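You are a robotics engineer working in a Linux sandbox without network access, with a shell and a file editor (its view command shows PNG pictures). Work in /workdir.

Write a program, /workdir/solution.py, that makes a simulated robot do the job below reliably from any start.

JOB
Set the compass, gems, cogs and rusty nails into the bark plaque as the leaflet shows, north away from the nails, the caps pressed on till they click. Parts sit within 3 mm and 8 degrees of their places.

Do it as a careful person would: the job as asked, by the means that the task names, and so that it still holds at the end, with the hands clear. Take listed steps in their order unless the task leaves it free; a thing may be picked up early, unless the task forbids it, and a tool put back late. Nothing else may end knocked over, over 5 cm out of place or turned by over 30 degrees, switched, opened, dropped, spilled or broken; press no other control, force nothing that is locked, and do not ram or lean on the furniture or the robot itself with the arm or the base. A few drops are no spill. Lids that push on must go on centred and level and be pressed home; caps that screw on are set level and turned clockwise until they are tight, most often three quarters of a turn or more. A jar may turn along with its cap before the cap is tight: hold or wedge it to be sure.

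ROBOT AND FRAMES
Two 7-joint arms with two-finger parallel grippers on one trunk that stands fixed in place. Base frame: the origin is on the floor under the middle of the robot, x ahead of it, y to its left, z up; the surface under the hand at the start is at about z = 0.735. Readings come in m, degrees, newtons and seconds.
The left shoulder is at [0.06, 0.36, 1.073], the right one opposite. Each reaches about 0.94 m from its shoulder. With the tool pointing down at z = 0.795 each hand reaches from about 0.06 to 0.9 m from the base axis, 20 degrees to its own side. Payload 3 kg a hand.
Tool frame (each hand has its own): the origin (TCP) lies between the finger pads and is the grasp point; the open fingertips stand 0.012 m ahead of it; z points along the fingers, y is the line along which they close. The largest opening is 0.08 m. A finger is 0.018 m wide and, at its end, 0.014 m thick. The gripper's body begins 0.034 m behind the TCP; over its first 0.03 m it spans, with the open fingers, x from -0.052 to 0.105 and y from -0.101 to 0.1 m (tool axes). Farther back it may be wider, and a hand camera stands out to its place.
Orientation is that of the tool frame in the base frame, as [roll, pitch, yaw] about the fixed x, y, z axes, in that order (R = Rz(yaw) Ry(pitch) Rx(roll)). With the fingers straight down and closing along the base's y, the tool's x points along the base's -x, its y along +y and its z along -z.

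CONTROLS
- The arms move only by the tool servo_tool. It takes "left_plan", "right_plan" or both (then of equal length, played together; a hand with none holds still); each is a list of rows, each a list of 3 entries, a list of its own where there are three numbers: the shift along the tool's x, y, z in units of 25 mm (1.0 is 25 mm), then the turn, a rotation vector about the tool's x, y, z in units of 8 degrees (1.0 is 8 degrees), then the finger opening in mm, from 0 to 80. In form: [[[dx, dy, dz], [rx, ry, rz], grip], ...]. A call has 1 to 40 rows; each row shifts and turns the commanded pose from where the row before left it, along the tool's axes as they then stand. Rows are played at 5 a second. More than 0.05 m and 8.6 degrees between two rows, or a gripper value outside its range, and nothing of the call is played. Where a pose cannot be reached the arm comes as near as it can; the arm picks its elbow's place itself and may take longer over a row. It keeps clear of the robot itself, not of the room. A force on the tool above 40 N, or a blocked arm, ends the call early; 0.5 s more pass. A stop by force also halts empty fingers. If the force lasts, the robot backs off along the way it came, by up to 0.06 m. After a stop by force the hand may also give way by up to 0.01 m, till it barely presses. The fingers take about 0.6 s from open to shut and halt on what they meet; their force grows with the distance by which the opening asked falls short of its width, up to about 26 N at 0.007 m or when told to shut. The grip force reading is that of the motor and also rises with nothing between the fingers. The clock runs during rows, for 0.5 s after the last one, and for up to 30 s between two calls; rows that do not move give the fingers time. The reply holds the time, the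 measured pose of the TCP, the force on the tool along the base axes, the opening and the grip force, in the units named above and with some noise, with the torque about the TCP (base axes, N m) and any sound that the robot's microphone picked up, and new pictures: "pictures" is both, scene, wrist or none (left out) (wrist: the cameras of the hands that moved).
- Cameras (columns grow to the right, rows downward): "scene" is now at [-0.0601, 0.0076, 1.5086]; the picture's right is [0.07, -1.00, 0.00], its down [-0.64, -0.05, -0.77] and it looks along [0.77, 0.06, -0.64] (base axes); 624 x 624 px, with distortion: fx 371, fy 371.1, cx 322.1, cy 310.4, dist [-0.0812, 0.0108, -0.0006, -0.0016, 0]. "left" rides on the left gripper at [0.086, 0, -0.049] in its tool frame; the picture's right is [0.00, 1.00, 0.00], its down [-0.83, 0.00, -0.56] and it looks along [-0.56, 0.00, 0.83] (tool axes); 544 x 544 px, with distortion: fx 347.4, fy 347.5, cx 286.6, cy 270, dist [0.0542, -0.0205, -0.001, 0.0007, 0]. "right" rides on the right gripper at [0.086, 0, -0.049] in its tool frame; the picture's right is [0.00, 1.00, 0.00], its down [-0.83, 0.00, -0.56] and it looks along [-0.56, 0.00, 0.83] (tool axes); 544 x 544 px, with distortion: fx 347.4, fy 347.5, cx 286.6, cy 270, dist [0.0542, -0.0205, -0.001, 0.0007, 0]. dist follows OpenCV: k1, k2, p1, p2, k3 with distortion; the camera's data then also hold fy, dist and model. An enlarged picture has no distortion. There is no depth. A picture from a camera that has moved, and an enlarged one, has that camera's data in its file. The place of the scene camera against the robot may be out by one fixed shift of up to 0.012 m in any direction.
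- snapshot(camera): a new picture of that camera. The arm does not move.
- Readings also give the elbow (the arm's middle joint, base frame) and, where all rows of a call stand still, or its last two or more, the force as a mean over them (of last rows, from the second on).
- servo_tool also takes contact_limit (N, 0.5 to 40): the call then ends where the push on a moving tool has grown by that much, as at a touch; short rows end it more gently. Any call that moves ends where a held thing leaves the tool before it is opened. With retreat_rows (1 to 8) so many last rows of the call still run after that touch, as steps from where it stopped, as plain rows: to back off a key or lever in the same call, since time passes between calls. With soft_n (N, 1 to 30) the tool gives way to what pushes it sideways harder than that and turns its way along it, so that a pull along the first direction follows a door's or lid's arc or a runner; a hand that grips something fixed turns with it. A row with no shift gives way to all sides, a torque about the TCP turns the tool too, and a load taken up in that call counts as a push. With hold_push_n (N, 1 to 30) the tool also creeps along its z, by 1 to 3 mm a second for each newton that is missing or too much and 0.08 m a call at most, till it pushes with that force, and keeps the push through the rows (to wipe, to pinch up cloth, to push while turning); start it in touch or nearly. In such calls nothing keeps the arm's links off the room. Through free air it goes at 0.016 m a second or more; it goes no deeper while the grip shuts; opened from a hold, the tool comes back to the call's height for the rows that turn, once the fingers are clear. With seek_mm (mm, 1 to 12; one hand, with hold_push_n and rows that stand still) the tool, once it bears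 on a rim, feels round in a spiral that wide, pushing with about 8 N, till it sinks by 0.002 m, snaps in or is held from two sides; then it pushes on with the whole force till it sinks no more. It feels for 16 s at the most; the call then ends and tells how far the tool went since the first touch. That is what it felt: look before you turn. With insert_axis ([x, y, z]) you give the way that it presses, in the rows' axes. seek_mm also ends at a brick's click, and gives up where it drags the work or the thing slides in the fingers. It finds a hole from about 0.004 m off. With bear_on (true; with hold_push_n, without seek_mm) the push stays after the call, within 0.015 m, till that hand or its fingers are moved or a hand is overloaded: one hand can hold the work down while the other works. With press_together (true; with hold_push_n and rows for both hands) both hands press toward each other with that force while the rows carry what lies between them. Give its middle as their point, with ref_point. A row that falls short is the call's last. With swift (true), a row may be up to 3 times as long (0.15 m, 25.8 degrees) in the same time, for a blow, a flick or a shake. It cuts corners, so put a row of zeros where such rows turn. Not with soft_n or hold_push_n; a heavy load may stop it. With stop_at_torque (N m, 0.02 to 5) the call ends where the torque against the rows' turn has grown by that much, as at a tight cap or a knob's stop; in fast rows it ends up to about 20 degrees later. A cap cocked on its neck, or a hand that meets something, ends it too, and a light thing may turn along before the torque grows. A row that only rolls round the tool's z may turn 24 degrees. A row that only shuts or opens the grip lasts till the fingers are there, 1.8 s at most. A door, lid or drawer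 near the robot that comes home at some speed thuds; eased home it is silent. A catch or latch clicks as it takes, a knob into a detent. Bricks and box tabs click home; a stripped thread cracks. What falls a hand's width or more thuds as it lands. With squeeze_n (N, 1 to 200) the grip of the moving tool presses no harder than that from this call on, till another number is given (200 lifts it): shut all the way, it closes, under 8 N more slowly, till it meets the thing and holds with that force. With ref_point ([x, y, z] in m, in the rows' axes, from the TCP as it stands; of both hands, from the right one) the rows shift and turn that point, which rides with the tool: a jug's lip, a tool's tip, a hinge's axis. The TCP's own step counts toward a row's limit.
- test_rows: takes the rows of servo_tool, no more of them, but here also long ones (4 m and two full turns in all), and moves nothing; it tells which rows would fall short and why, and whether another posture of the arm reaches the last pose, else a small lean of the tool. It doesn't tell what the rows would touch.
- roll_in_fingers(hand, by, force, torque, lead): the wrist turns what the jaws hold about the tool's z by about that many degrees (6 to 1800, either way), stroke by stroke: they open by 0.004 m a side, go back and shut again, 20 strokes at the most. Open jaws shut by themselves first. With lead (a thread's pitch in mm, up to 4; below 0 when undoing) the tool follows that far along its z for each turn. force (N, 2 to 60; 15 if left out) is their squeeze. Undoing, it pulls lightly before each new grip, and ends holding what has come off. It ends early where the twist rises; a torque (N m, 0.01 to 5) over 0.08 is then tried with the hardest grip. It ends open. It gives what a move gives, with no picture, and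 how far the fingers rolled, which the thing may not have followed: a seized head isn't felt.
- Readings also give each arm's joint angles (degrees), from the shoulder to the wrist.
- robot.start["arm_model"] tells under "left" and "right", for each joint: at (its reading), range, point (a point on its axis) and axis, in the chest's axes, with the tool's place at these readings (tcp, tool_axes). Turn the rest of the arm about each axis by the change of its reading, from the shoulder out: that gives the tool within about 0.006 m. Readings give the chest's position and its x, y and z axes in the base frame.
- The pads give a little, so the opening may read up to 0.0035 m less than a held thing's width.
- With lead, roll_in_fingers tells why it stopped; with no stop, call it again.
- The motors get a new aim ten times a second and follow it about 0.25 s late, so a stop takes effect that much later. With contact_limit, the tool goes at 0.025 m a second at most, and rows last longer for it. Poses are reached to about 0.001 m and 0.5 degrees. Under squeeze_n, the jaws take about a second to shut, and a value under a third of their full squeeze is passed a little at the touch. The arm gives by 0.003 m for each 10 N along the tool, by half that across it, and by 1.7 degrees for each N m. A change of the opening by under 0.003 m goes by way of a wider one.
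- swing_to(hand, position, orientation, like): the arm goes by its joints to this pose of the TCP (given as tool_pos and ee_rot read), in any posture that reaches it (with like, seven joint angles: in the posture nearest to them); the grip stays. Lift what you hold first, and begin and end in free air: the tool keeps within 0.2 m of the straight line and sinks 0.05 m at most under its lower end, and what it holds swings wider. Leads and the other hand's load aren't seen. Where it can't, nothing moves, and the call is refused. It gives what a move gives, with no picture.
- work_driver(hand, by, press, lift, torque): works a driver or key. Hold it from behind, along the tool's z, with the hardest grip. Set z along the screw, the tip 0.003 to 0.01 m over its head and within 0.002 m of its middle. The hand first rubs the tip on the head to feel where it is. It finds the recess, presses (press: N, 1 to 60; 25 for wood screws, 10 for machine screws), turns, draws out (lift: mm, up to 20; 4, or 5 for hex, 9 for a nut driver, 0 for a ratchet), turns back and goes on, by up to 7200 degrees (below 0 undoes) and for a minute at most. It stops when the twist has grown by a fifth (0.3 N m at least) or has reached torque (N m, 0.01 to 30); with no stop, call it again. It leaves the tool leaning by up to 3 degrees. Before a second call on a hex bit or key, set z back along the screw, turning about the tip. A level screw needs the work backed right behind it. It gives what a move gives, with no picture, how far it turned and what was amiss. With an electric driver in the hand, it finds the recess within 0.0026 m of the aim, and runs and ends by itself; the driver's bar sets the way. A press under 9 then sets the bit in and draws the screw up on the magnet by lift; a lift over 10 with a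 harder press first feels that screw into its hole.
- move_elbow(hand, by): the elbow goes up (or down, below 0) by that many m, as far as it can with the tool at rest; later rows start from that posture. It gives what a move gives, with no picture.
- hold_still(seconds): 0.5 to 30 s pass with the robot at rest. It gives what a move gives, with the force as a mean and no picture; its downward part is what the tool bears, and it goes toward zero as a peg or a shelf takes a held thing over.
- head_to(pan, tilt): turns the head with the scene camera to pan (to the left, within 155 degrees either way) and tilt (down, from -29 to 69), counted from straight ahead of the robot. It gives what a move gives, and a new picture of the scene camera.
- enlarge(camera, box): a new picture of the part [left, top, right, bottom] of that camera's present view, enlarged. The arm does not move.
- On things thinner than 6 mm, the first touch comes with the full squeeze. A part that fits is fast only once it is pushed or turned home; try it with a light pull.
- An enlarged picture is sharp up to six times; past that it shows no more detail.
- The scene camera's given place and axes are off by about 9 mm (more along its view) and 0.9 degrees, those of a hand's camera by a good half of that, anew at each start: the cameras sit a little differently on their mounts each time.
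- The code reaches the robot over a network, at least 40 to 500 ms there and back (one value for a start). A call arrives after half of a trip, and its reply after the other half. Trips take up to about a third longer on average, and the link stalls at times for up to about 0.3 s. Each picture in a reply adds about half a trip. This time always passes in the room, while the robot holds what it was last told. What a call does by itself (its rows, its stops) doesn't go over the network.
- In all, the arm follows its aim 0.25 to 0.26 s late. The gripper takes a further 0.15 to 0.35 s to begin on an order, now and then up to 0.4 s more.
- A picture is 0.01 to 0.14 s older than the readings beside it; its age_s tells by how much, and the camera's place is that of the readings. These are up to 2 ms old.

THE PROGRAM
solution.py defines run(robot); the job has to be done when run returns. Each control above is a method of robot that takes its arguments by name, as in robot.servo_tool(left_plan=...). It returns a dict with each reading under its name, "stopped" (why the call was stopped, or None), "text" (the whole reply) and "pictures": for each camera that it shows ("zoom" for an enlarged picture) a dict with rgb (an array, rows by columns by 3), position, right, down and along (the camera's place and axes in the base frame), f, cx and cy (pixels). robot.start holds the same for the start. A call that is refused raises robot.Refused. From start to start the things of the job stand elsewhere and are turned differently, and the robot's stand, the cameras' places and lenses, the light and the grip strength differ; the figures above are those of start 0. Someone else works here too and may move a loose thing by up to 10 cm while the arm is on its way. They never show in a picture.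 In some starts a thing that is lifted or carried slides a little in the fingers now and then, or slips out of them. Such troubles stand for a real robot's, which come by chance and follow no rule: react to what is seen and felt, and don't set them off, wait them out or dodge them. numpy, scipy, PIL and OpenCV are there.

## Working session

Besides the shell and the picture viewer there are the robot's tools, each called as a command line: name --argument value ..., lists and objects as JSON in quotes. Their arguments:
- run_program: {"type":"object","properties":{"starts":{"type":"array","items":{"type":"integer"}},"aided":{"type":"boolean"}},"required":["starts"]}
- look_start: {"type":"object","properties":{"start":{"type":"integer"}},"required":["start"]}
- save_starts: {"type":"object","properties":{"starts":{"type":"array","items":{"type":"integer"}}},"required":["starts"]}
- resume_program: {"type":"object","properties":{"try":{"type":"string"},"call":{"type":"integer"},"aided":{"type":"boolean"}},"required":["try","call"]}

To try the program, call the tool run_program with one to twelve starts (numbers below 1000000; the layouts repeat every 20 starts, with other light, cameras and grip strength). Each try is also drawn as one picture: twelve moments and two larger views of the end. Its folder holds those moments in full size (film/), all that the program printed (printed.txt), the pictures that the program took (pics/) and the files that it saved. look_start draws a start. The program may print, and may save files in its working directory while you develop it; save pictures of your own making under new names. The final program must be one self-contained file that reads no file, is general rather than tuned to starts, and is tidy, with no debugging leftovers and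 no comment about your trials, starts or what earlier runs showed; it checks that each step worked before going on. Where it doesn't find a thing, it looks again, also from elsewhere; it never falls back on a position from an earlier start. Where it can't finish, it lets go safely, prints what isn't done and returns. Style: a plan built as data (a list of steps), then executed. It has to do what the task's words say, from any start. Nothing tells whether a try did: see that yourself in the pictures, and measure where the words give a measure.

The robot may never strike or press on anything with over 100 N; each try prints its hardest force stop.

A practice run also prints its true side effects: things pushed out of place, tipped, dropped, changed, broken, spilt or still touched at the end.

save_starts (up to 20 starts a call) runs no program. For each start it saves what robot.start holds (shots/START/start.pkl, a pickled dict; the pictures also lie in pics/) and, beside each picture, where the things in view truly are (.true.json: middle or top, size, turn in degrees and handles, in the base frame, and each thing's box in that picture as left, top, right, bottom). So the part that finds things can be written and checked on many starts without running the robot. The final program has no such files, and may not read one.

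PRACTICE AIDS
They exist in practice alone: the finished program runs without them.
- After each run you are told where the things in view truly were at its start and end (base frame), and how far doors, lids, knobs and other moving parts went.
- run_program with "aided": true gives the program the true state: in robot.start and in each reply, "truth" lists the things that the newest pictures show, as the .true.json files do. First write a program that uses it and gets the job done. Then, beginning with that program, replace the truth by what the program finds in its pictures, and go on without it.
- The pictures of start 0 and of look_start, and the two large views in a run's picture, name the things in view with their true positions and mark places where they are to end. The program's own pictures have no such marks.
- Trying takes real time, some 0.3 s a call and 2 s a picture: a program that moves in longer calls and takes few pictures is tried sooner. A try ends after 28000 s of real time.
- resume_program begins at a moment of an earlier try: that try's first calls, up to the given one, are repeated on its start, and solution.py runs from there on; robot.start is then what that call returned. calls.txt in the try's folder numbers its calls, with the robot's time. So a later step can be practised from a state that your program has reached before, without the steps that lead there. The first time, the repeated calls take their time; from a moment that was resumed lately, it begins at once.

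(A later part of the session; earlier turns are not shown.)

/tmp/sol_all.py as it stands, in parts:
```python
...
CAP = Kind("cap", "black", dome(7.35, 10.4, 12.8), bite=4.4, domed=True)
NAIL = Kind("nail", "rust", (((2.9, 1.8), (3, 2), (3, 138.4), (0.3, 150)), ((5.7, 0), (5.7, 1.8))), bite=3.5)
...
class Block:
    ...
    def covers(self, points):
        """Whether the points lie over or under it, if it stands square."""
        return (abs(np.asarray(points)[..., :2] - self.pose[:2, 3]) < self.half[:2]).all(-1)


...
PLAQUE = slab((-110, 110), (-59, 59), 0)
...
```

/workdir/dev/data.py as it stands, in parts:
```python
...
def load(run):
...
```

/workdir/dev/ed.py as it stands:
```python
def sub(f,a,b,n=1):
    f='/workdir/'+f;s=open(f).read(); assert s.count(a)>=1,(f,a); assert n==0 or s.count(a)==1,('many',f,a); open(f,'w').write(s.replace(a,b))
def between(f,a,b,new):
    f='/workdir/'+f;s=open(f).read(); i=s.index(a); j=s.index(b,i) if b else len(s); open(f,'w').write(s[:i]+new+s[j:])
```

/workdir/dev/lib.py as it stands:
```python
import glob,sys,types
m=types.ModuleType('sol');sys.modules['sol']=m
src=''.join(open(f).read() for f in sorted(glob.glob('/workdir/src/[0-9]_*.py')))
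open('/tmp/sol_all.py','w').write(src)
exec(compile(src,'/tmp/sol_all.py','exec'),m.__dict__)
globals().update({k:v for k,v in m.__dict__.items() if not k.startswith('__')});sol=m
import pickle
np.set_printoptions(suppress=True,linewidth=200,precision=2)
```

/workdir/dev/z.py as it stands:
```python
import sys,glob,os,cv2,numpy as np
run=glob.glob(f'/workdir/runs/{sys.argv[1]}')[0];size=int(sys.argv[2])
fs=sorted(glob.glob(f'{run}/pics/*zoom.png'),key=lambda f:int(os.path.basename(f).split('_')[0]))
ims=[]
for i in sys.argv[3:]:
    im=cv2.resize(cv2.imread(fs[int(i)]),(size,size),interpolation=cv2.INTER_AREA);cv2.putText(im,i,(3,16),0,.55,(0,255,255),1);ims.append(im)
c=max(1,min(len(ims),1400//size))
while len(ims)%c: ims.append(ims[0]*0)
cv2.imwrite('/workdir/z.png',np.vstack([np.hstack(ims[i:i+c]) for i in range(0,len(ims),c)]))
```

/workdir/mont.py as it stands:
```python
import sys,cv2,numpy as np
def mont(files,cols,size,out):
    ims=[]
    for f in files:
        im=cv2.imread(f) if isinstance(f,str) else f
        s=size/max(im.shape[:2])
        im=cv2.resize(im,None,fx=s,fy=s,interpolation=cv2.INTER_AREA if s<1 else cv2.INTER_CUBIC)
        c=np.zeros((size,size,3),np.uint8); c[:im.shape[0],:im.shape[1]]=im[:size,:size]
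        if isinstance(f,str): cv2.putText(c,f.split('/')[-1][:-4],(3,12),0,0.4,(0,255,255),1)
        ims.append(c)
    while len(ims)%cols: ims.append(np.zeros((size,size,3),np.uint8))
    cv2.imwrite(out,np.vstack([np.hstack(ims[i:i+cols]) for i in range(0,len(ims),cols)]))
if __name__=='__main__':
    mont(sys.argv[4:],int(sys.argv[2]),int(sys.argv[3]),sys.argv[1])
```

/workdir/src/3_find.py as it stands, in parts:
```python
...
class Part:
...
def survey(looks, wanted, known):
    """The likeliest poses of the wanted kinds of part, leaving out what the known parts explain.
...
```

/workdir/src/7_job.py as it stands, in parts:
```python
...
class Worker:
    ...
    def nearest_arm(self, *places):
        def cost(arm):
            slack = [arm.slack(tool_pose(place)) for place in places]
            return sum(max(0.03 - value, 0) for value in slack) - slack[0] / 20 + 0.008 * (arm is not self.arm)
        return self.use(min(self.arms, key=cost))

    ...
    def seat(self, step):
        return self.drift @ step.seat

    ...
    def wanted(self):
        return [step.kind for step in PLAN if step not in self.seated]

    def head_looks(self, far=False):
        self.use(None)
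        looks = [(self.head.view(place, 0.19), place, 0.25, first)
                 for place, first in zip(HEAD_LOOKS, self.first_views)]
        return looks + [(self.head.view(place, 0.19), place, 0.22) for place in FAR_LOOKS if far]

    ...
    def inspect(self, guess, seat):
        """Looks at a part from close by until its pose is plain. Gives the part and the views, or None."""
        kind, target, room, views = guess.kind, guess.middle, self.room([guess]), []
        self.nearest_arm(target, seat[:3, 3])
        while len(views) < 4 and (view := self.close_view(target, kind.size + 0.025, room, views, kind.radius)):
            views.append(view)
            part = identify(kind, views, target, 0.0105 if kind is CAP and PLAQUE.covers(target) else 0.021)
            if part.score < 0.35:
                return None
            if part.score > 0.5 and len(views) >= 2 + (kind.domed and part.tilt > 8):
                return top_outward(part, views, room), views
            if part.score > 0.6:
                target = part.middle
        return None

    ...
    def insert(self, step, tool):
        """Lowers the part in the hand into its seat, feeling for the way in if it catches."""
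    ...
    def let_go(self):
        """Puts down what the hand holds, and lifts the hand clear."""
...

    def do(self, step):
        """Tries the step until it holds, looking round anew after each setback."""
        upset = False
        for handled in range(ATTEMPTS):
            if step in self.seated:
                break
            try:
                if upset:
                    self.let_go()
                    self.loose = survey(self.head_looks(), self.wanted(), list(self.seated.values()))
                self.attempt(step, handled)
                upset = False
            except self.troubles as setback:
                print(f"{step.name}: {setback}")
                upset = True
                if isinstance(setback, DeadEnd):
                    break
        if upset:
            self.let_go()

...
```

```bash
cd /workdir/dev; grep -v '^   \.' ../runs/030_start48/trace.txt | awk '/pin of the medium cog #1 /{f=1} /pin of the medium cog #4/{f=0;exit} f' | grep -E 'attempt|^  id|held_fit|choose' | sed -E 's/ +/ /g; s/attempt ========//' | cut -c1-120 | head -24; echo; grep -v '^   \.' ../runs/030_start28/trace.txt | awk '/south groove #0/{f=1} f' | grep -E 'attempt|nail' | sed -E 's/ +/ /g; s/attempt ========//' | cut -c1-110 | sed -n 5,16p
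```

```text
>  cap onto the pin of the medium cog #1 t=1259.5 call=690
 id cap [-95.8 99.1 -15.6] T0 yaw0 s0.85 | err [ 0.2 0.1 -0.6] T0 yaw14.0 [0.1s z183]
 id cap [-95.8 99.1 -15.6] T0 yaw0 s0.84 | err [ 0.2 0.1 -0.6] T0 yaw14.0 [0.5s z184]
< choose left [-95.8 99.1 -8. -72. 0. 0. ] style (0.0, 0.0, 0.0) open 23 direct=True [0.1s z184]
< held_fit cap [-95.8 98.9 30.7] T0 yaw0 s0.73 | err [ 0.2 -0.1 -0.3] T0 yaw14.0 moved [-0. 0. -0.3] 0.1deg [0.1s z186]
< held_fit cap [ -1.7 -12.3 42.9] T0 yaw-18 s0.77 | err [ 0.3 -0.3 -0.1] T0 yaw-5.0 moved [ 0. -0. -0.1] 0.2deg [0.1s z1
< held_fit cap [ -2.8 -10.4 53. ] T0 yaw-18 s0.76 | err [ 0.2 0.6 -0. ] T0 yaw-5.0 moved [ 0. -0. -0.] 0.2deg [0.1s z189
< held_fit cap [ 0.1 -11.1 52.4] T1 yaw-18 s0.80 | err [ 0.1 -0.1 0.4] T1 yaw-4.0 moved [ 0. -0. -0.] 0.2deg [0.1s z190]
! attempt the cap does not go in
>  cap onto the pin of the medium cog #2 t=1389.4 call=747
 id cap [-109. 119.1 -15.6] T0 yaw-0 s0.85 | err [-0. 0.1 -0.6] T0 yaw-5.0 [0.1s z194]
 id cap [-109.2 119.2 -15.4] T0 yaw-0 s0.84 | err [-0.2 0.2 -0.4] T0 yaw-5.0 [0.5s z195]
< choose left [-109.2 119.2 -7.8 -72. 0. 0. ] style (0.0, 0.0, 0.0) open 23 direct=True [0.1s z195]
< held_fit cap [-109.1 119.1 29.2] T0 yaw0 s0.60 | err [-0.1 0.1 0.2] T0 yaw-4.0 moved [-0. 0. -0.] 0.1deg [0.1s z197]
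< held_fit cap [ 1.2 -12.2 43.7] T1 yaw-18 s0.64 | err [ 0.2 -0.2 -0.3] T0 yaw-22.0 moved [ 0. -0.1 -0. ] 0.2deg [0.1s z
< held_fit cap [ 0.5 -8. 52.3] T0 yaw-19 s0.65 | err [0.5 0. 0.3] T0 yaw-23.0 moved [-0. 0. -0.] 0.2deg [0.1s z200]
< held_fit cap [-1.4 -8.5 52.3] T0 yaw-18 s0.64 | err [ 0.6 -0.5 0.3] T0 yaw-22.0 moved [ 0. -0. -0.] 0.2deg [0.1s z201]
! attempt the cap does not go in
>  cap onto the pin of the medium cog #3 t=1516.0 call=802
 id cap [-109.4 120.3 -15.6] T0 yaw-0 s0.85 | err [ 0.6 -0.7 -0.6] T0 yaw-22.0 [0.1s z205]
 id cap [-109.4 120.3 -15.6] T0 yaw0 s0.84 | err [ 0.6 -0.7 -0.6] T0 yaw-22.0 [0.8s z206]
< choose left [-109.4 120.3 -8. -72. 0. 0. ] style (0.0, 0.0, 0.0) open 23 direct=True [0.2s z206]
< held_fit cap [-110.3 120.4 28.3] T0 yaw-0 s0.67 | err [-0.3 0.4 -0.7] T0 yaw-22.0 moved [-0. 0. -0.6] 0.1deg [0.2s z20
< held_fit cap [ -0.1 -11. 42.4] T0 yaw-0 s0.74 | err [-0.1 0. -0.6] T0 yaw-22.0 moved [ 0. 0. -0.2] 0.1deg [0.2s z210]

! attempt DROP at [-72.4 35. 50.4]
! attempt dropped
 nail [-91.1 41.8 -0. ] T0 yaw91 s0.73 | err [ 1.9 -0.2 -1. ] T73 yaw87.0 [11.6s z180]
>  nail into the south groove #1 t=1158.1 call=657
 id nail [-91.6 37.4 0.1] T0 yaw90 s0.68 | err [ 1.4 -4.6 -0.9] T73 yaw87.0 [12.8s z181]
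 id nail [-93.4 39.1 2.9] T0 yaw90 s0.66 | err [-0.4 -2.9 1.9] T73 yaw87.0 [7.9s z182]
 id nail [-92.6 36.5 0. ] T0 yaw87 s0.66 | err [ 0.4 -5.5 -1. ] T73 yaw87.0 [9.5s z182]
 id nail [-91. 37.3 -0.7] T1 yaw90 s0.61 | err [ 2. -4.7 -1.7] T73 yaw87.0 [37.7s z182]
< held_fit nail [-90.7 37.6 44.2] T2 yaw89 s0.32 | err [ 0.3 -3.4 -1.8] T72 yaw89.0 moved [0. 0.1 0. ] 0.3deg 
< held_fit nail [-91.1 3.7 32.1] T1 yaw90 s0.38 | err [-0.1 -3.3 -1.9] T72 yaw90.0 moved [0.1 0.1 0.1] 0.4deg 
< seated_fit nail [-91.2 8.4 0. ] T0 yaw90 s0.71 | err [-0.2 1.4 0. ] T60 yaw90.0 off [0.4 5.2 0. ] ok=False [
< seated_fit nail [-91.2 7.1 -0.4] T0 yaw90 s0.66 | err [-0.2 0.1 -0.4] T60 yaw90.0 off [ 0.3 3.9 -0.4] ok=Fal
```

```bash
cd /workdir/dev; grep -v '^   \.' ../runs/030_start28/trace.txt | awk '/south groove #2/{f=1} f' | grep -E 'attempt|nail|shove|choose' | sed -E 's/ +/ /g; s/attempt ========//; s/ T[0-9]+ yaw-?[0-9]+\.0//' | cut -c1-100 | head -14; python3 z.py 030_start48 330 187 188 191
```

```text
>  nail into the south groove #2 t=1260.4 call=696
 id nail [-71.2 -2.8 0.1] T0 yaw-90 s0.77 | err [-0.2 -0.8 0.1] [0.7s z193]
 id nail [-71.2 -2.8 0.1] T0 yaw-90 s0.77 | err [-0.2 -0.8 0.1] [0.8s z194]
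 id nail [-51.5 6.3 7.4] T4 yaw91 s0.76 | err [-1.5 4.3 7.4] [8.5s z194]
 id nail [-49.4 2.5 -0.3] T0 yaw90 s0.70 | err [ 0.6 0.5 -0.3] [23.3s z194]
 nail [-94.3 7.3 3. ] T0 yaw90 s0.70 | err [-3.3 0.3 3. ] [18.4s z197]
 id nail [-71.4 -2.8 0.1] T0 yaw-90 s0.77 | err [-0.4 -0.8 0.1] [0.8s z198]
 id nail [-71. -2.7 -0.1] T0 yaw-90 s0.71 | err [-0. -0.7 -0.1] [13.8s z199]
 nail [ 14. 241.2 -0.5] T6 yaw2 s0.49 | err [ 64. 239.2 -0.5] [70.5s z205]
 id nail [ 31.2 252.5 -4. ] T1 yaw0 s0.13 | err [ 81.2 250.5 -4. ] [3.7s z206]
 nail [-116.2 -18.9 -0. ] T0 yaw-90 s0.44 | err [-25.2 -25.9 -0. ] [82.9s z208]
 id nail [-97.2 -1.3 7. ] T9 yaw-83 s0.63 | err [-6.2 -8.3 7. ] [10.0s z209]
 id nail [-70.7 -2.8 -0.1] T0 yaw-90 s0.73 | err [ 0.3 -0.8 -0.1] [2.3s z210]
 nail [ 21. 255.7 -11.3] T5 yaw174 s0.46 | err [ 71. 253.7 -11.3] [19.8s z213]
```

View /workdir/z.png

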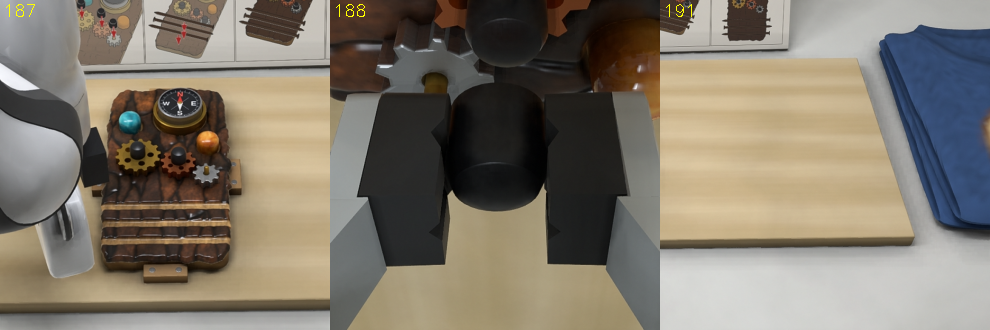

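```bash
cd /workdir/dev; python3 - <<'E'
from ed import *
sub('src/7_job.py','''        self.nearest_arm(target, seat[:3, 3])
        while''','''        span = 0.0105 if kind in (CAP, NAIL) and PLAQUE.covers(target) else 0.021      # keeps off seated twins
        self.nearest_arm(target, seat[:3, 3])
        while''')
sub('src/7_job.py','0.0105 if kind is CAP and PLAQUE.covers(target) else 0.021)','span)')
sub('src/7_job.py','''                if upset:
                    self.let_go()
                    self.loose = survey(self.head_looks(), self.wanted(), list(self.seated.values()))
''','''                if upset:
                    self.recover(step)
''')
sub('src/7_job.py','''    def do(self, step):
        """Tries the step until it holds, looking round anew after each setback."""
''','''    def recover(self, step):
        """Frees the hand and looks round anew. A part that does not show may have fallen into its seat."""
        self.let_go()
        self.loose = survey(self.head_looks(), self.wanted(), list(self.seated.values()))
        if sum(part.kind is step.kind and part.score > 0.6 for part in self.loose) < self.wanted().count(step.kind):
            self.loose.insert(0, Part(step.kind, self.seat(step)))

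    def do(self, step):
        """Tries the step until it holds."""
''')
E
grep -v '^   \.' ../runs/030_start51/trace.txt | awk '/pin of the large cog #1 /{f=1} /pin of the medium cog #0/{f=0;exit} f' | grep -B1 -E 'choose' | grep -v '^--' | sed -E 's/ +/ /g; s/attempt ========//; s/\[[0-9.]+s z/z/' | cut -c1-110 | head -12
```

```text
 id cap [ 45.7 68.7 -15.8] T0 yaw-0 s0.82 | err [ 0.7 0.7 -0.8] T0 yaw166.0 z155]
< choose left [ 45.7 71.7 -8.2 -90. 0. 0. ] style (0.0, 0.0, 3.0) open 23 direct=True z155]
 id cap [ 45.5 68.6 -15.9] T0 yaw0 s0.85 | err [ 0.5 0.6 -0.9] T0 yaw166.0 z161]
< choose left [ 45.5 72.4 -7. -90. 15. 0. ] style (15.0, 0.0, 6.0) open 23 direct=True z161]
 id cap [ 45.5 68.6 -15.9] T0 yaw-0 s0.81 | err [ 0.5 0.6 -0.9] T0 yaw166.0 z167]
< choose left [ 45.5 74.1 -6.9 -90. -15. 0. ] style (-15.0, 2.5, 3.0) open 23 direct=True z167]
 id cap [ 45.6 68.6 -15.5] T0 yaw-0 s0.83 | err [ 0.6 0.6 -0.5] T0 yaw166.0 z173]
< choose left [45.6 71.6 -7.9 90. 0. 0. ] style (0.0, 0.0, -3.0) open 23 direct=True z173]
 id cap [ 44.7 68.8 -15.6] T0 yaw0 s0.81 | err [-0.3 -0.2 -0.6] T0 yaw166.0 z179]
< choose left [44.7 74.3 -6.6 90. 15. 0. ] style (15.0, 2.5, -3.0) open 19 direct=True z179]
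 id cap [-109.6 119.4 -15.5] T0 yaw0 s0.84 | err [ 0.4 0.4 -0.5] T0 yaw46.0 z184]
< choose left [-109.6 119.4 -7.9 -72. 0. 0. ] style (0.0, 0.0, 0.0) open 23 direct=True z184]
```

```bash
cd /workdir/dev; python3 - <<'E'
from data import *
L=load('/workdir/runs/028_start40')
print(next(t for t in L['views'][0]['truth'] if t['name']=='bark plaque'))
E
grep -B1 'fingers met something' ../runs/030_start51/trace.txt | grep ' se ' | cut -c1-110
```

```text
   . 1158.5 l se 7 {'contact_limit': 5} [0.6672, 0.1963, 0.7763] [-179.9, 0.0, 89.9] w 0.0229 F [-0.5, 0.4, -0
   . 1198.4 l se 7 {'contact_limit': 5} [0.6668, 0.1955, 0.7778] [-179.7, -14.8, 89.8] w 0.0229 F [0.1, -0.5, 
   . 1238.4 l se 8 {'contact_limit': 5} [0.6675, 0.2001, 0.7759] [-179.6, 15.0, 90.2] w 0.0232 F [0.1, 0.1, 0.
   . 1285.9 l se 8 {'contact_limit': 5} [0.6676, 0.1968, 0.776] [-179.8, 0.0, -89.9] w 0.0224 F [-0.1, 0.6, 0.
   . 1750.5 l se 8 {'contact_limit': 5} [0.5716, 0.2129, 0.7894] [-179.7, -10.7, -91.6] w 0.0144 F [0.7, 0.1, 
   . 1853.6 l se 7 {'contact_limit': 5} [0.572, 0.217, 0.7868] [-180.0, -25.6, -91.4] w 0.0139 F [0.3, 1.0, -0Traceback (most recent call last):
  File "<stdin>", line 3, in <module>
StopIteration
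```

```bash
cd /workdir && cat mk.sh && grep -n "FIXTURES\|PLAQUE" src/*.py && wc -l src/*.py
```

```text
#!/bin/bash
cd /workdir; if [ "$1" = final ]; then cat src/[0-9]_*.py > solution.py; else cat src/[0-9]_*.py dev/rec.py > solution.py; fi; python3 -c "import solution" && wc -l solution.py
src/3_find.py:46:    for block, top in ((WORK_BOARD, BOARD), (PLAQUE, 0)):
src/3_find.py:270:    on_plaque = PLAQUE.covers(view.meets(places, 0))
src/3_find.py:301:    return sorted(found, key=lambda part: not PLAQUE.covers(part.middle))
src/4_room.py:28:PLAQUE = slab((-110, 110), (-59, 59), 0)
src/4_room.py:30:FIXTURES = [
src/4_room.py:31:    slab((-900, 900), (-1500, 1500), TABLE), WORK_BOARD, PLAQUE,
src/4_room.py:98:    if PLAQUE.covers((x, y)):
src/7_job.py:24:        self.fixtures = list(FIXTURES)
src/7_job.py:143:        span = 0.0105 if kind in (CAP, NAIL) and PLAQUE.covers(target) else 0.021      # keeps off seated twins
  277 src/1_model.py
  211 src/2_vision.py
  307 src/3_find.py
  100 src/4_room.py
  256 src/5_arm.py
  198 src/6_grips.py
  498 src/7_job.py
 1847 total
```

```bash
cd /workdir && cat src/4_room.py
```

```text
# ----------------------------------------------------------------------------------- obstacles

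@dataclass
class Block:
    """A box whose upright edges are rounded; a cylinder if they are rounded all the way."""
    pose: np.ndarray
    half: tuple
    rounding: float = 0

    def covers(self, points):
        """Whether the points lie over or under it, if it stands square."""
        return (abs(np.asarray(points)[..., :2] - self.pose[:2, 3]) < self.half[:2]).all(-1)


def slab(x, y, top):
    """A block on the table, between the x and y limits in mm."""
    return Block(shift(np.mean(x) * MM, np.mean(y) * MM, top - 0.1), (np.ptp(x) * MM / 2, np.ptp(y) * MM / 2, 0.1))


def cylinder(pose, radius, height):
    return Block(pose, (radius, radius, height / 2), radius)


WORK_AREA = slab((-400, 190), (-410, 410), TABLE)       # between the robot, the leaflet, a basket and some shirts
WORK_BOARD = slab((-145, 155), (-370, 370), BOARD)
PLAQUE = slab((-110, 110), (-59, 59), 0)
RACK = slab((-40, 96), (145, 255), RACK_TOP)
FIXTURES = [
    slab((-900, 900), (-1500, 1500), TABLE), WORK_BOARD, PLAQUE,
    slab((-124, 124), (-18, 18), -8 * MM), slab((-18, 18), (-71, 71), -8 * MM),     # cleats
    slab((-40, 96), (145, 155), RACK_TOP), slab((-40, 96), (245, 255), RACK_TOP),   # rails of the nail rack
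    slab((-150, 175), (408, 660), 48 * MM), slab((-110, 140), (440, 630), 75 * MM),  # washing basket
    slab((-150, 250), (-700, -398), 5 * MM),                                        # folded shirts
] + [cylinder(shift(*pin, PIN_TOP / 2), 2.5 * MM, PIN_TOP) for pin in PINS]
LEAFLET_SLOPE = 30


def find_leaflet(view):
    """The leaflet, which leans back from the dark line at its foot."""
    line = grid(3 * MM, np.linspace(-0.12, 0.12, 60), MM)
    feet = [turn("z", yaw) @ shift(x, 0, TABLE) for yaw in np.arange(-6, 6, 0.5)
            for x in np.arange(0.16, 0.21, 0.5 * MM)]
    light = view.sample(view.tones[..., 0], np.array([apply(foot, line) for foot in feet]))
    foot = feet[np.median(light, axis=1).argmin()]
    return Block(foot @ turn("y", LEAFLET_SLOPE) @ shift(0.05, 0, 0.15), (0.05, 0.31, 0.16))


@cache
def hand_points(opening):
    """Points on the hand in the tool's frame, and how many of the first are on the fingers; opening in mm."""
    finger = [grid(np.linspace(-9, 9, 5), np.linspace(0, 14, 4), (-6, 0, 4, 8, 12)),
              grid((-10, 0, 10), (12, 20), -15), grid((-10.5, 0, 10.5), (11, 18, 26), (-24, -32))]
    finger = np.vstack(finger) + (0, opening / 2, 0)
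    body = [grid(np.linspace(-x, x, count), np.linspace(-102, 102, 19), z)
            for x, count, z in ((20, 5, -34), (26, 2, -55), (32, 2, -90))]
    body += [grid((-52, -41, -30), (-18, 0, 18), (-45, -65, -86))]      # the box on its back, then the camera
    body += [grid(x, (-13, 0, 13), z) for x, z in ((74, -48), (86, -49), (96, -55), (107, -64), (112, -85))]
    body += [ring(radius, z=z, count=16) for radius, z in ((48, -110), (75, -135), (75, -200), (75, -270))]
    return np.vstack([finger, finger * (1, -1, 1), *body]) * MM, 2 * len(finger)


class Room:
    """Measures gaps to a set of blocks and parts. Height over a level top counts fourfold."""

    def __init__(self, fixtures, parts):
        blocks = fixtures + [block for part in parts for block in part.blocks]
        poses = np.array([inverse(block.pose) for block in blocks])
        self.axes = np.float32(poses[:, :3, :3].transpose(1, 0, 2))
        self.offsets = np.float32(poses[:, :3, 3].T[..., None])
        self.rounding = np.float32([[block.rounding] for block in blocks])
        self.half = np.float32([block.half for block in blocks]).T[..., None]
        self.stretch = np.float32(np.where(abs(poses[:, 2, 2:3]) > 0.98, 4, 1))

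    def gaps(self, points):
        x, y, z = abs(self.axes @ np.float32(points.T) + self.offsets) - self.half
        x, y, z = x + self.rounding, y + self.rounding, z * self.stretch
        flat = np.hypot(np.maximum(x, 0), np.maximum(y, 0)) + np.minimum(np.maximum(x, y), 0) - self.rounding
        return (np.hypot(np.maximum(flat, 0), np.maximum(z, 0)) + np.minimum(np.maximum(flat, z), 0)).min(0)

    def hand_gap(self, tool, opening):
        """The least gap round the hand, less an allowance for all but the fingers."""
        points, count = hand_points(round(opening / MM))
        fingers, body = (gaps.min() for gaps in np.split(self.gaps(apply(tool, points)), [count]))
        return min(fingers, body - np.clip(body / 3, 0, 3 * MM))

    def hidden_share(self, points, eye):
        along = np.geomspace(0.01, 1, 24)[:, None, None]
        gaps = self.gaps((points + along * (eye - points)).reshape(-1, 3))
        return (gaps.reshape(len(along), -1).min(0) < 0).mean()


def supports(kind, x, y):
    """The heights at which such a part may rest at this place."""
    if kind is NAIL and RACK.covers((x, y)):
        return RACK_TOP, RACK_NOTCH
    if PLAQUE.covers((x, y)):
        return (0, -NAIL.radius) if kind is NAIL else (0, *INLAY_TOPS) if x > GROOVES[0] else (0,)
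    return (BOARD if WORK_BOARD.covers((x, y)) else TABLE),
```

```bash
cd /workdir && cat src/7_job.py
```

```text
# ------------------------------------------------------------------------------------- the job

ROUNDS, ATTEMPTS = 3, 12    # passes through the plan, and tries at a step in each
HOVER = 0.045               # how far short of a part the hand stops for a last look
HEAD_LOOKS = [np.array([-0.04, y, BOARD]) for y in (-0.28, 0, 0.28)]
FAR_LOOKS = [np.array([-0.3, y, TABLE]) for y in (-0.28, 0, 0.28)]
HAND_LOOKS = [np.array([x, y, supports(CAP, x, y)[0]]) for x, y in (
    (0, 0), (-0.16, 0), (0.17, 0), (0.17, 0.15), (0.17, 0.31), (0.04, 0.385), (-0.16, 0.3), (-0.04, 0.17),
    (0.17, -0.15), (0.17, -0.31), (0.04, -0.385), (-0.16, -0.3), (-0.04, -0.17))]


class Worker:
    """The robot at its work, and what it knows of the parts."""

    def __init__(self, robot):
        self.robot = robot
        self.troubles = Setback, robot.Refused, ValueError, IndexError, cv2.error   # a fit may break down too
        self.arms = [Arm(robot, "right"), Arm(robot, "left")]
        self.head = Camera(robot, "scene", np.eye(4))
        self.arm = None                 # the one that is over the board
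        self.held = None                # the kind of part in its fingers, and the grip
        self.fixtures = list(FIXTURES)
        self.first_views, self.bare_plaque = [], None
        self.drift = np.eye(4)          # of the plaque between its cleats
        self.loose, self.seated = [], {}
        self.failed_grips = []

    def room(self, without=()):
        parts = [*self.loose, *self.seated.values()]
        return Room(self.fixtures, [part for part in parts if part not in without])

    def use(self, arm):
        """Clears the board for this arm or, with None, for the head's view."""
        if self.arm not in (arm, None):
            self.arm.park(self.room())
        self.arm = arm
        return arm

    def tolls(self):
        """What it costs to call on each arm."""
        return {arm: float(arm is not self.arm) for arm in self.arms}

    def nearest_arm(self, *places):
        def cost(arm):
            slack = [arm.slack(tool_pose(place)) for place in places]
            return sum(max(0.03 - value, 0) for value in slack) - slack[0] / 20 + 0.008 * (arm is not self.arm)
        return self.use(min(self.arms, key=cost))

    # --- getting ready

    def get_ready(self):
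        paths = [arm.path([raised(arm.aim, max(arm.rest_pose[2, 3] - arm.aim[2, 3], 0)), arm.rest_pose], 0.045)
                 for arm in self.arms]
        for arm, path in zip(self.arms, paths):
            arm.opening = 0.08
            arm.play(path)
            arm.rest_joints = arm.joints
        self.find_plaque()
        self.first_views = [self.head.view(place, 0.19) for place in HEAD_LOOKS]
        self.bare_plaque = self.plaque_view()
        self.fixtures.append(find_leaflet(self.first_views[1]))
        plaque = self.head.plaque
        for arm in reversed(self.arms):
            plaque = self.use(arm).calibrate(plaque, self.room())
        self.loose = survey([(view, place, 0.25) for view, place in zip(self.first_views, HEAD_LOOKS)],
                            self.wanted(), [])

    def find_plaque(self):
        for pan, tilt in ((0, 47), (25, 45), (-25, 45), (0, 58), (50, 45), (-50, 45)):
            self.head.carrier = stated_pose(self.robot.head_to(pan=pan, tilt=tilt)["pictures"]["scene"])
            eye, along = self.head.carrier[:3, 3], self.head.carrier[:3, 2]
            self.head.plaque = shift(*(eye + along * (TABLE_IN_BASE - TABLE - eye[2]) / along[2]))
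            score, pose = match_plaque(self.head.view(np.zeros(3), 0.36), 0.25, range(-30, 31, 5))
            self.head.plaque = self.head.plaque @ pose
            if score > 0.38 and self.head.calibrate([self.head.plaque_shot()], [1e-5] * 5 + [0.1],
                                                    np.repeat([0.01, 0.016], 3)):
                return
        raise Setback("the plaque is nowhere to be seen")

    def plaque_view(self):
        return self.head.view(np.zeros(3), 0.125)

    def track_plaque(self):
        view = self.plaque_view()
        if (drift := plaque_drift(self.bare_plaque, view)) is not None:
            self.drift = drift
        return view

    def seat(self, step):
        return self.drift @ step.seat

    # --- looking for parts

    def wanted(self):
        return [step.kind for step in PLAN if step not in self.seated]

    def head_looks(self, far=False):
        self.use(None)
        looks = [(self.head.view(place, 0.19), place, 0.25, first)
                 for place, first in zip(HEAD_LOOKS, self.first_views)]
        return looks + [(self.head.view(place, 0.19), place, 0.22) for place in FAR_LOOKS if far]

    def close_view(self, target, radius, room, earlier=(), size=0.015):
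        """A view of all within radius of a target of this size, by the hand at work if it can; else None."""
        for arm in sorted(self.arms, key=self.tolls().get):
            arm.opening = 0.08
            if self.use(arm).face(target, size, room, earlier, 0.16 + 0.04 * (radius // 0.06)):
                return arm.camera.view(target, radius)
        return None

    def hand_looks(self, place):
        self.nearest_arm(place)
        if not (view := self.close_view(place, 0.15, self.room())):
            return []
        _, fingers_row = view.project(apply(self.arm.at, (0.012, 0, FINGERTIP)))
        view.rgb = view.rgb[:int(fingers_row)]
        return [(view, place, 0.16)]

    def guesses(self, kind):
        """Yields likely poses of a part of this kind, looking farther and closer as they prove wrong."""
        wrong = []

        def offer(parts, count):
            for part in [part for part in parts if part.kind is kind][:count]:
                yield part
                wrong.append(Part(kind, part.pose))

        yield from offer(self.loose, 1)
        wrong.clear()       # someone may have moved it just a little
        for far in (False, True):
            looks = self.head_looks(far)
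            self.loose = survey(looks, self.wanted(), [*self.seated.values(), *wrong])
            yield from offer(self.loose, 2)
        twins = [part for part in self.seated.values() if part.kind is kind]    # it may lie on any other part
        for looks in itertools.chain([looks], map(self.hand_looks, HAND_LOOKS)):
            yield from offer(survey(looks, [kind] * 2, twins + wrong), 2)

    def inspect(self, guess, seat):
        """Looks at a part from close by until its pose is plain. Gives the part and the views, or None."""
        kind, target, room, views = guess.kind, guess.middle, self.room([guess]), []
        span = 0.0105 if kind in (CAP, NAIL) and PLAQUE.covers(target) else 0.021      # keeps off seated twins
        self.nearest_arm(target, seat[:3, 3])
        while len(views) < 4 and (view := self.close_view(target, kind.size + 0.025, room, views, kind.radius)):
            views.append(view)
            part = identify(kind, views, target, span)
            if part.score < 0.35:
                return None
            if part.score > 0.5 and len(views) >= 2 + (kind.domed and part.tilt > 8):
                return top_outward(part, views, room), views
            if part.score > 0.6:
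                target = part.middle
        return None

    def find(self, kind, seat):
        for guess in self.guesses(kind):
            found = self.inspect(guess, seat)
            self.loose = [part for part in self.loose if part is not guess]
            if found:
                part, views = found
                if all(other.kind is not kind or distance(other.pose, part.pose) > 8 * MM
                       for other in self.seated.values()):
                    self.loose.insert(0, part)
                    return part, views
        raise DeadEnd(f"the {kind.name} cannot be found")

    # --- planning a move

    def ways_down(self, part, step, room):
        """(cost, rough grip or not, function that lists where a grip can let go) for each sort of move."""
        kind, spots = part.kind, free_spots(part, room)
        ways = [(0, False, lambda grip: seatings(kind, self.seat(step), grip, room))] if step else []
        ways.append((5, False, lambda grip: set_downs(kind, grip, spots, room)))
        if kind.domed and part.tilt > 45:
            ways += [(cost, rough, lambda grip: set_downs(kind, grip, spots, room, on_side=True))
                     for cost, rough in ((10, False), (11, True))]
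        return ways

    def choose(self, part, step, handled):
        """The best grip, and whether it takes the part straight to its seat; None if there is none."""
        kind, room, arms = part.kind, self.room([part]), self.tolls()

        def best(way):
            toll, rough, releases = way
            known, failed = {}, []

            def with_release(grip):
                key = grip if kind.period or rough or kind is NAIL else (grip.arm, grip.style)
                if key not in known:
                    known[key] = releases(grip)
                return [(cost, replace(grip, release=tool)) for cost, tool in known[key][:1]]

            options = grips(part, arms, rough)
            for test in (with_release, partial(fitting, kind, room))[::-1 if toll else 1]:
                options = cheapest_first(options, test)
            for cost, grip in options:
                if len(failed) > 25:
                    break
                if not any(grip.resembles(other) for other in failed + self.failed_grips):
                    arm, hover = self.use(grip.arm), grip.tool @ shift(0, 0, -HOVER)
                    if arm.reaches(*arm.route(arm.aim, hover, room, 0.08), grip.tool,
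                                   *arm.route(grip.tool, grip.release, room, grip.opening)):
                        return [(cost, (grip, toll == 0))]
                    failed.append(grip)
            return []

        ways = [(way[0] + (way[0] > 0) * (part.tilt < 8) * min(2 * handled, 8), way)
                for way in self.ways_down(part, step, room)]
        return next(cheapest_first(ways, best, 2 * TOO_COSTLY), (0, None))[1]

    def covering(self, part):
        """A loose part that lies over this one, or None."""
        above = np.vstack([apply(part.pose, part.kind.shells[0] * share) + UP * height
                           for share in (0.3, 0.6, 0.9) for height in np.arange(6, 25, 3) * MM])
        return next((other for other in self.loose if other is not part and other.score > 0.55
                     and other.middle[2] > part.middle[2] + 4 * MM and Room([], [other]).gaps(above).min() < 0), None)

    # --- moving a part

    def pick_up(self, part, views, grip):
        kind, arm = part.kind, self.use(grip.arm)
        arm.opening = grip.opening
        arm.travel(grip.tool @ shift(0, 0, -HOVER), self.room(), rest=3)
        view = arm.camera.view(part.middle, kind.size + 0.012)
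        for evidence, needed in (([*views, view], 0.25), ([view], 0.4)):
            pose = refine(kind, part.pose, evidence, TUMBLED_DOUBT if part.tilt > 8 else LEVEL_DOUBT)
            if visible_edges(kind, pose, view)[1] < 0.7 or agreement(kind, pose, [view]) > needed:
                break
        else:
            raise Setback(f"the {kind.name} is no longer where it was")
        tool = pose @ inverse(grip.hold)
        if arm.ease_in(tool @ shift(0, 0, -0.018), 5 * MM) or arm.ease_in(tool, 3 * MM) > 1.5 * MM + kind.bite * MM / 2:
            raise Setback(f"the fingers met something on the way to the {kind.name}")
        arm.grip(0)
        hold = inverse(arm.at) @ pose
        hold[1, 3] = 0
        grip = replace(grip, tool=arm.at, hold=hold)
        if not -5 * MM < arm.width - width_across(kind, hold) < 2.5 * MM or arm.width < 1.5 * MM:
            raise Setback(f"the fingers did not close on the {kind.name}")
        self.loose.remove(part)
        self.held = kind, grip
        if arm.creep(raised(arm.aim, 0.02), 10, 4 * MM):
            self.check_hold()
            arm.creep(grip.tool, 5)
            self.held = None
            raise Setback(f"the {kind.name} is caught")
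        arm.move(raised(arm.aim, 0.025), stride=0.015)
        self.check_hold()

    def shove(self, part):
        """Pushes a part out of a place where the fingers cannot close on it."""
        room = self.room([part])
        for arm, start, end in itertools.islice(shoves(part, self.tolls(), room), 12):
            if self.use(arm).reaches(*arm.route(arm.aim, raised(start, HOVER), room, 0.08), start, end):
                break
        else:
            raise DeadEnd(f"there is no way to take hold of the {part.kind.name}")
        arm.opening = 0
        arm.travel(raised(start, HOVER), self.room())
        if not arm.creep(raised(start, 0.015), 4, 5 * MM) and arm.ease_in(start, 3 * MM) < 3 * MM:
            arm.creep(shift(*(end - start)[:3, 3]) @ arm.aim, 3)
            part.pose = shift(*(arm.at - start)[:3, 3]) @ part.pose
        arm.move(raised(arm.aim, HOVER), stride=0.01)

    def check_hold(self):
        """Feels whether the part is still in the fingers, and looks how it sits there."""
        (kind, grip), arm = self.held, self.arm
        if arm.width < max(1.5 * MM, kind.radius):
            self.held = None
            raise Setback(f"the {kind.name} slipped out of the fingers")
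        pose = arm.at @ grip.hold
        part = held_fit(kind, pose, arm.at, arm.camera.view(pose[:3, 3], kind.size + 0.012))
        if part.score > 0.35:
            grip.hold = inverse(arm.at) @ part.pose

    def carry(self, releases, height):
        """Goes to this height over the best of the release poses that is in reach, and gives that pose."""
        arm, room = self.arm, self.room()
        yaw = arm.coordinates(arm.aim)[3]
        for _, tool in sorted(releases, key=lambda r: r[0] + abs(arm.coordinates(r[1])[3] - yaw) / 250)[:10]:
            route = arm.route(arm.aim, raised(tool, height), room, arm.width)
            if arm.reaches(*route, tool):
                arm.move(*route, stride=0.035, rest=3)
                return tool
        return None

    def open_hand(self, rise=0.0):
        """Eases off any push, rises a little so that the fingers do not scrape, lets go and lifts clear."""
        arm, self.held = self.arm, None
        arm.play([raised(arm.at, rise)] * 2)
        arm.grip(min(arm.width + RELEASE + MM, 0.08))
        arm.creep(raised(arm.aim, 0.016), 8, 4 * MM)
        arm.move(raised(arm.aim, 0.035), stride=0.02)

    def put_down(self):
        """Sets the part in the hand down where there is room to take it anew."""
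        (kind, grip), arm = self.held, self.arm
        for _, _, releases in self.ways_down(Part(kind, grip.tool @ grip.hold), None, self.room()):
            if (tool := self.carry(releases(grip), 0.03)) is not None:
                break
        else:
            tool = grip.tool
            arm.travel(raised(tool, 0.03), self.room())
        arm.creep(raised(tool, 6 * MM), 4, 5 * MM) or arm.creep(raised(tool, -1.5 * MM), 3, 1.5 * MM)
        pose = arm.at @ grip.hold
        self.open_hand()
        self.loose.insert(0, Part(kind, pose, 1))

    def insert(self, step, tool):
        """Lowers the part in the hand into its seat, feeling for the way in if it catches."""
        (kind, grip), arm = self.held, self.arm
        goal = tool @ grip.hold
        for _ in range(3):
            self.check_hold()
            tool = goal @ inverse(grip.hold)
            if arm.slack(tool) < 0 or self.room().hand_gap(raised(tool, 1.5 * MM), arm.width + 3 * MM) < 0:
                raise Setback(f"the {kind.name} has shifted too far in the fingers")
            arm.heard = ""
            for height, stride in ((step.entry + 7 * MM, 4 * MM), (step.entry + 2 * MM, 2 * MM),
                                   (0 if kind is NAIL else -2 * MM, 2 * MM)):
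                if arm.creep(raised(tool, height), 4, stride):
                    break
            deep_enough = tool[2, 3] + max(2.4 * MM, 0.4 * step.entry)
            for seeking in (False, True):
                if arm.at[2, 3] > deep_enough and arm.width > kind.radius and kind is not NAIL:
                    if seeking:
                        arm.seek()
                    arm.creep(raised(arm.aim, tool[2, 3] - arm.at[2, 3] - 2 * MM))
            if arm.at[2, 3] < deep_enough:
                return
            arm.creep(raised(arm.aim, step.entry + 0.014), 15, 4 * MM)
        raise Setback(f"the {kind.name} does not go in")

    def press_home(self, step):
        """Presses the cap in the fingers on till it clicks, or else lets go and presses it with the shut fingertips."""
        arm, room = self.arm, self.room()
        arm.creep(raised(arm.aim, -8 * MM), 16, 1.2 * MM)
        self.open_hand()
        if arm.clicked:
            return
        top, arm.opening = apply(self.seat(step), UP * step.kind.height / 2), 0
        tools = [(lean / 10, tool_pose(top, yaw, lean) @ shift(0, 0, -FINGERTIP))
                 for yaw in range(0, 360, 30) for lean in (0, 12)]
        tool = self.carry([(cost + arm.strain(tool) + crowding(room.hand_gap(tool, 0)), tool) for cost, tool in tools],
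                          0.02)
        if tool is None or not arm.creep(raised(tool, -3 * MM)) or not -MM < arm.at[2, 3] - tool[2, 3] < 4 * MM:
            raise Setback("the cap is not on its pin")
        arm.creep(raised(tool, -9 * MM), 24, 1.2 * MM)
        proud = arm.at[2, 3] - tool[2, 3]
        arm.move(raised(arm.at, HOVER), stride=0.01)
        if not arm.clicked and proud > 1.5 * MM:
            raise Setback("the cap does not click home")

    def look_at_seat(self, step):
        """The part as seen at its seat, from up to three sides if a doubt remains."""
        kind, place, room, views = step.kind, step.seat[:3, 3], self.room([self.seated.get(step)]), []
        part = Part(kind, self.seat(step))
        self.nearest_arm(place)
        while len(views) < 3 and (view := self.close_view(place, kind.size + 0.012, room, views, kind.radius)):
            views.append(view)
            part = seated_fit(kind, self.seat(step), views)
            if not in_seat(part, self.seat(step)):
                self.track_plaque()
            if part.score > 0.4 and in_seat(part, self.seat(step), 0.3 + 0.3 * len(views)):
                break
        return part

    def move_part(self, part, views, step, handled=0):
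        """Takes a part to the step's seat, or else to a better place. Tells whether it went to the seat."""
        if not (choice := self.choose(part, step, handled)):
            self.failed_grips.clear()
            self.shove(part)
            return False
        grip, direct = choice
        self.failed_grips.append(grip)
        self.pick_up(part, views, grip)
        self.failed_grips.clear()
        tool = None
        if direct:
            self.track_plaque()
            tool = self.carry(seatings(part.kind, self.seat(step), self.held[1], self.room()), step.entry + 0.02)
        if tool is None:
            self.put_down()
            return False
        self.insert(step, tool)
        if step.clicks:
            self.press_home(step)
            self.seated[step] = Part(step.kind, self.seat(step), 1)
        else:
            self.open_hand(0 if part.kind is NAIL else 1.7 * MM)
        return True

    def attempt(self, step, handled):
        part, views = self.find(step.kind, step.seat)
        if step.clicks or not in_seat(part, self.seat(step), 1 + handled / 20):
            if cover := self.covering(part):
                self.loose.sort(key=lambda other: other is not cover)
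                self.move_part(*self.find(cover.kind, cover.pose), None)
                return
            if not self.move_part(part, views, step, handled) or step.clicks:
                return
            part = self.look_at_seat(step)
            if part.score < 0.35:
                raise Setback(f"the {step.kind.name} is not in its seat")
            self.loose.insert(0, part)
            if not in_seat(part, self.seat(step)):
                return
        self.loose.remove(part)
        self.seated[step] = replace(part, score=1)

    def let_go(self):
        """Puts down what the hand holds, and lifts the hand clear."""
        if not (arm := self.arm):
            return
        try:
            arm.play([arm.aim])
            if self.held and arm.width > 1.5 * MM:
                arm.creep(raised(arm.aim, 0.025), 15, 4 * MM)
                self.put_down()
        except self.troubles:
            arm.creep(raised(arm.aim, TABLE - arm.aim[2, 3]), 4, 4 * MM)
        if arm.at[2, 3] < 0.05 or self.held:
            self.open_hand()

    def recover(self, step):
        """Frees the hand and looks round anew. A part that does not show may have fallen into its seat."""
        self.let_go()
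        self.loose = survey(self.head_looks(), self.wanted(), list(self.seated.values()))
        if sum(part.kind is step.kind and part.score > 0.6 for part in self.loose) < self.wanted().count(step.kind):
            self.loose.insert(0, Part(step.kind, self.seat(step)))

    def do(self, step):
        """Tries the step until it holds."""
        upset = False
        for handled in range(ATTEMPTS):
            if step in self.seated:
                break
            try:
                if upset:
                    self.recover(step)
                self.attempt(step, handled)
                upset = False
            except self.troubles as setback:
                print(f"{step.name}: {setback}")
                upset = True
                if isinstance(setback, DeadEnd):
                    break
        if upset:
            self.let_go()

    def execute(self, step):
        """Does the step once the part beneath it is seated, which a cap would lock in as it is."""
        beneath = next((other for other in PLAN if other.kind is step.rests_on), None)
        if step.clicks and step not in self.seated and beneath in self.seated:
            self.recheck(beneath)
            self.do(beneath)
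        if beneath is None or beneath in self.seated:
            self.do(step)

    def recheck(self, step):
        """Looks closely at a seated part, and forgets its step if that no longer holds."""
        part = self.look_at_seat(step)
        if part.score < 0.25 or not in_seat(part, self.seat(step), 1.3):
            del self.seated[step]

    def review(self):
        """Looks over all the parts that lie open on the plaque."""
        self.use(None)
        view, covered = self.track_plaque(), [step.rests_on for step in PLAN]
        for step in [step for step in self.seated if step.kind not in covered]:
            part = seated_fit(step.kind, self.seat(step), [view])
            if part.score < 0.4 or not in_seat(part, self.seat(step)):
                self.recheck(step)

    def manages(self, action, *arguments):
        """Runs the action and tells whether it got through."""
        try:
            action(*arguments)
        except self.troubles as setback:
            print(f"Setback: {setback}")
            return False
        return True


def run(robot):
    worker = Worker(robot)
    if worker.manages(worker.get_ready):
        for _ in range(ROUNDS):
            for step in PLAN:
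                worker.manages(worker.execute, step)
            worker.manages(worker.review)
            if not worker.wanted():
                break
    worker.manages(worker.let_go)
    worker.manages(worker.use, None)
    undone = [step.name for step in PLAN if step not in worker.seated]
    print("Not done: " + "; ".join(undone) if undone else "The plaque is complete.")
```

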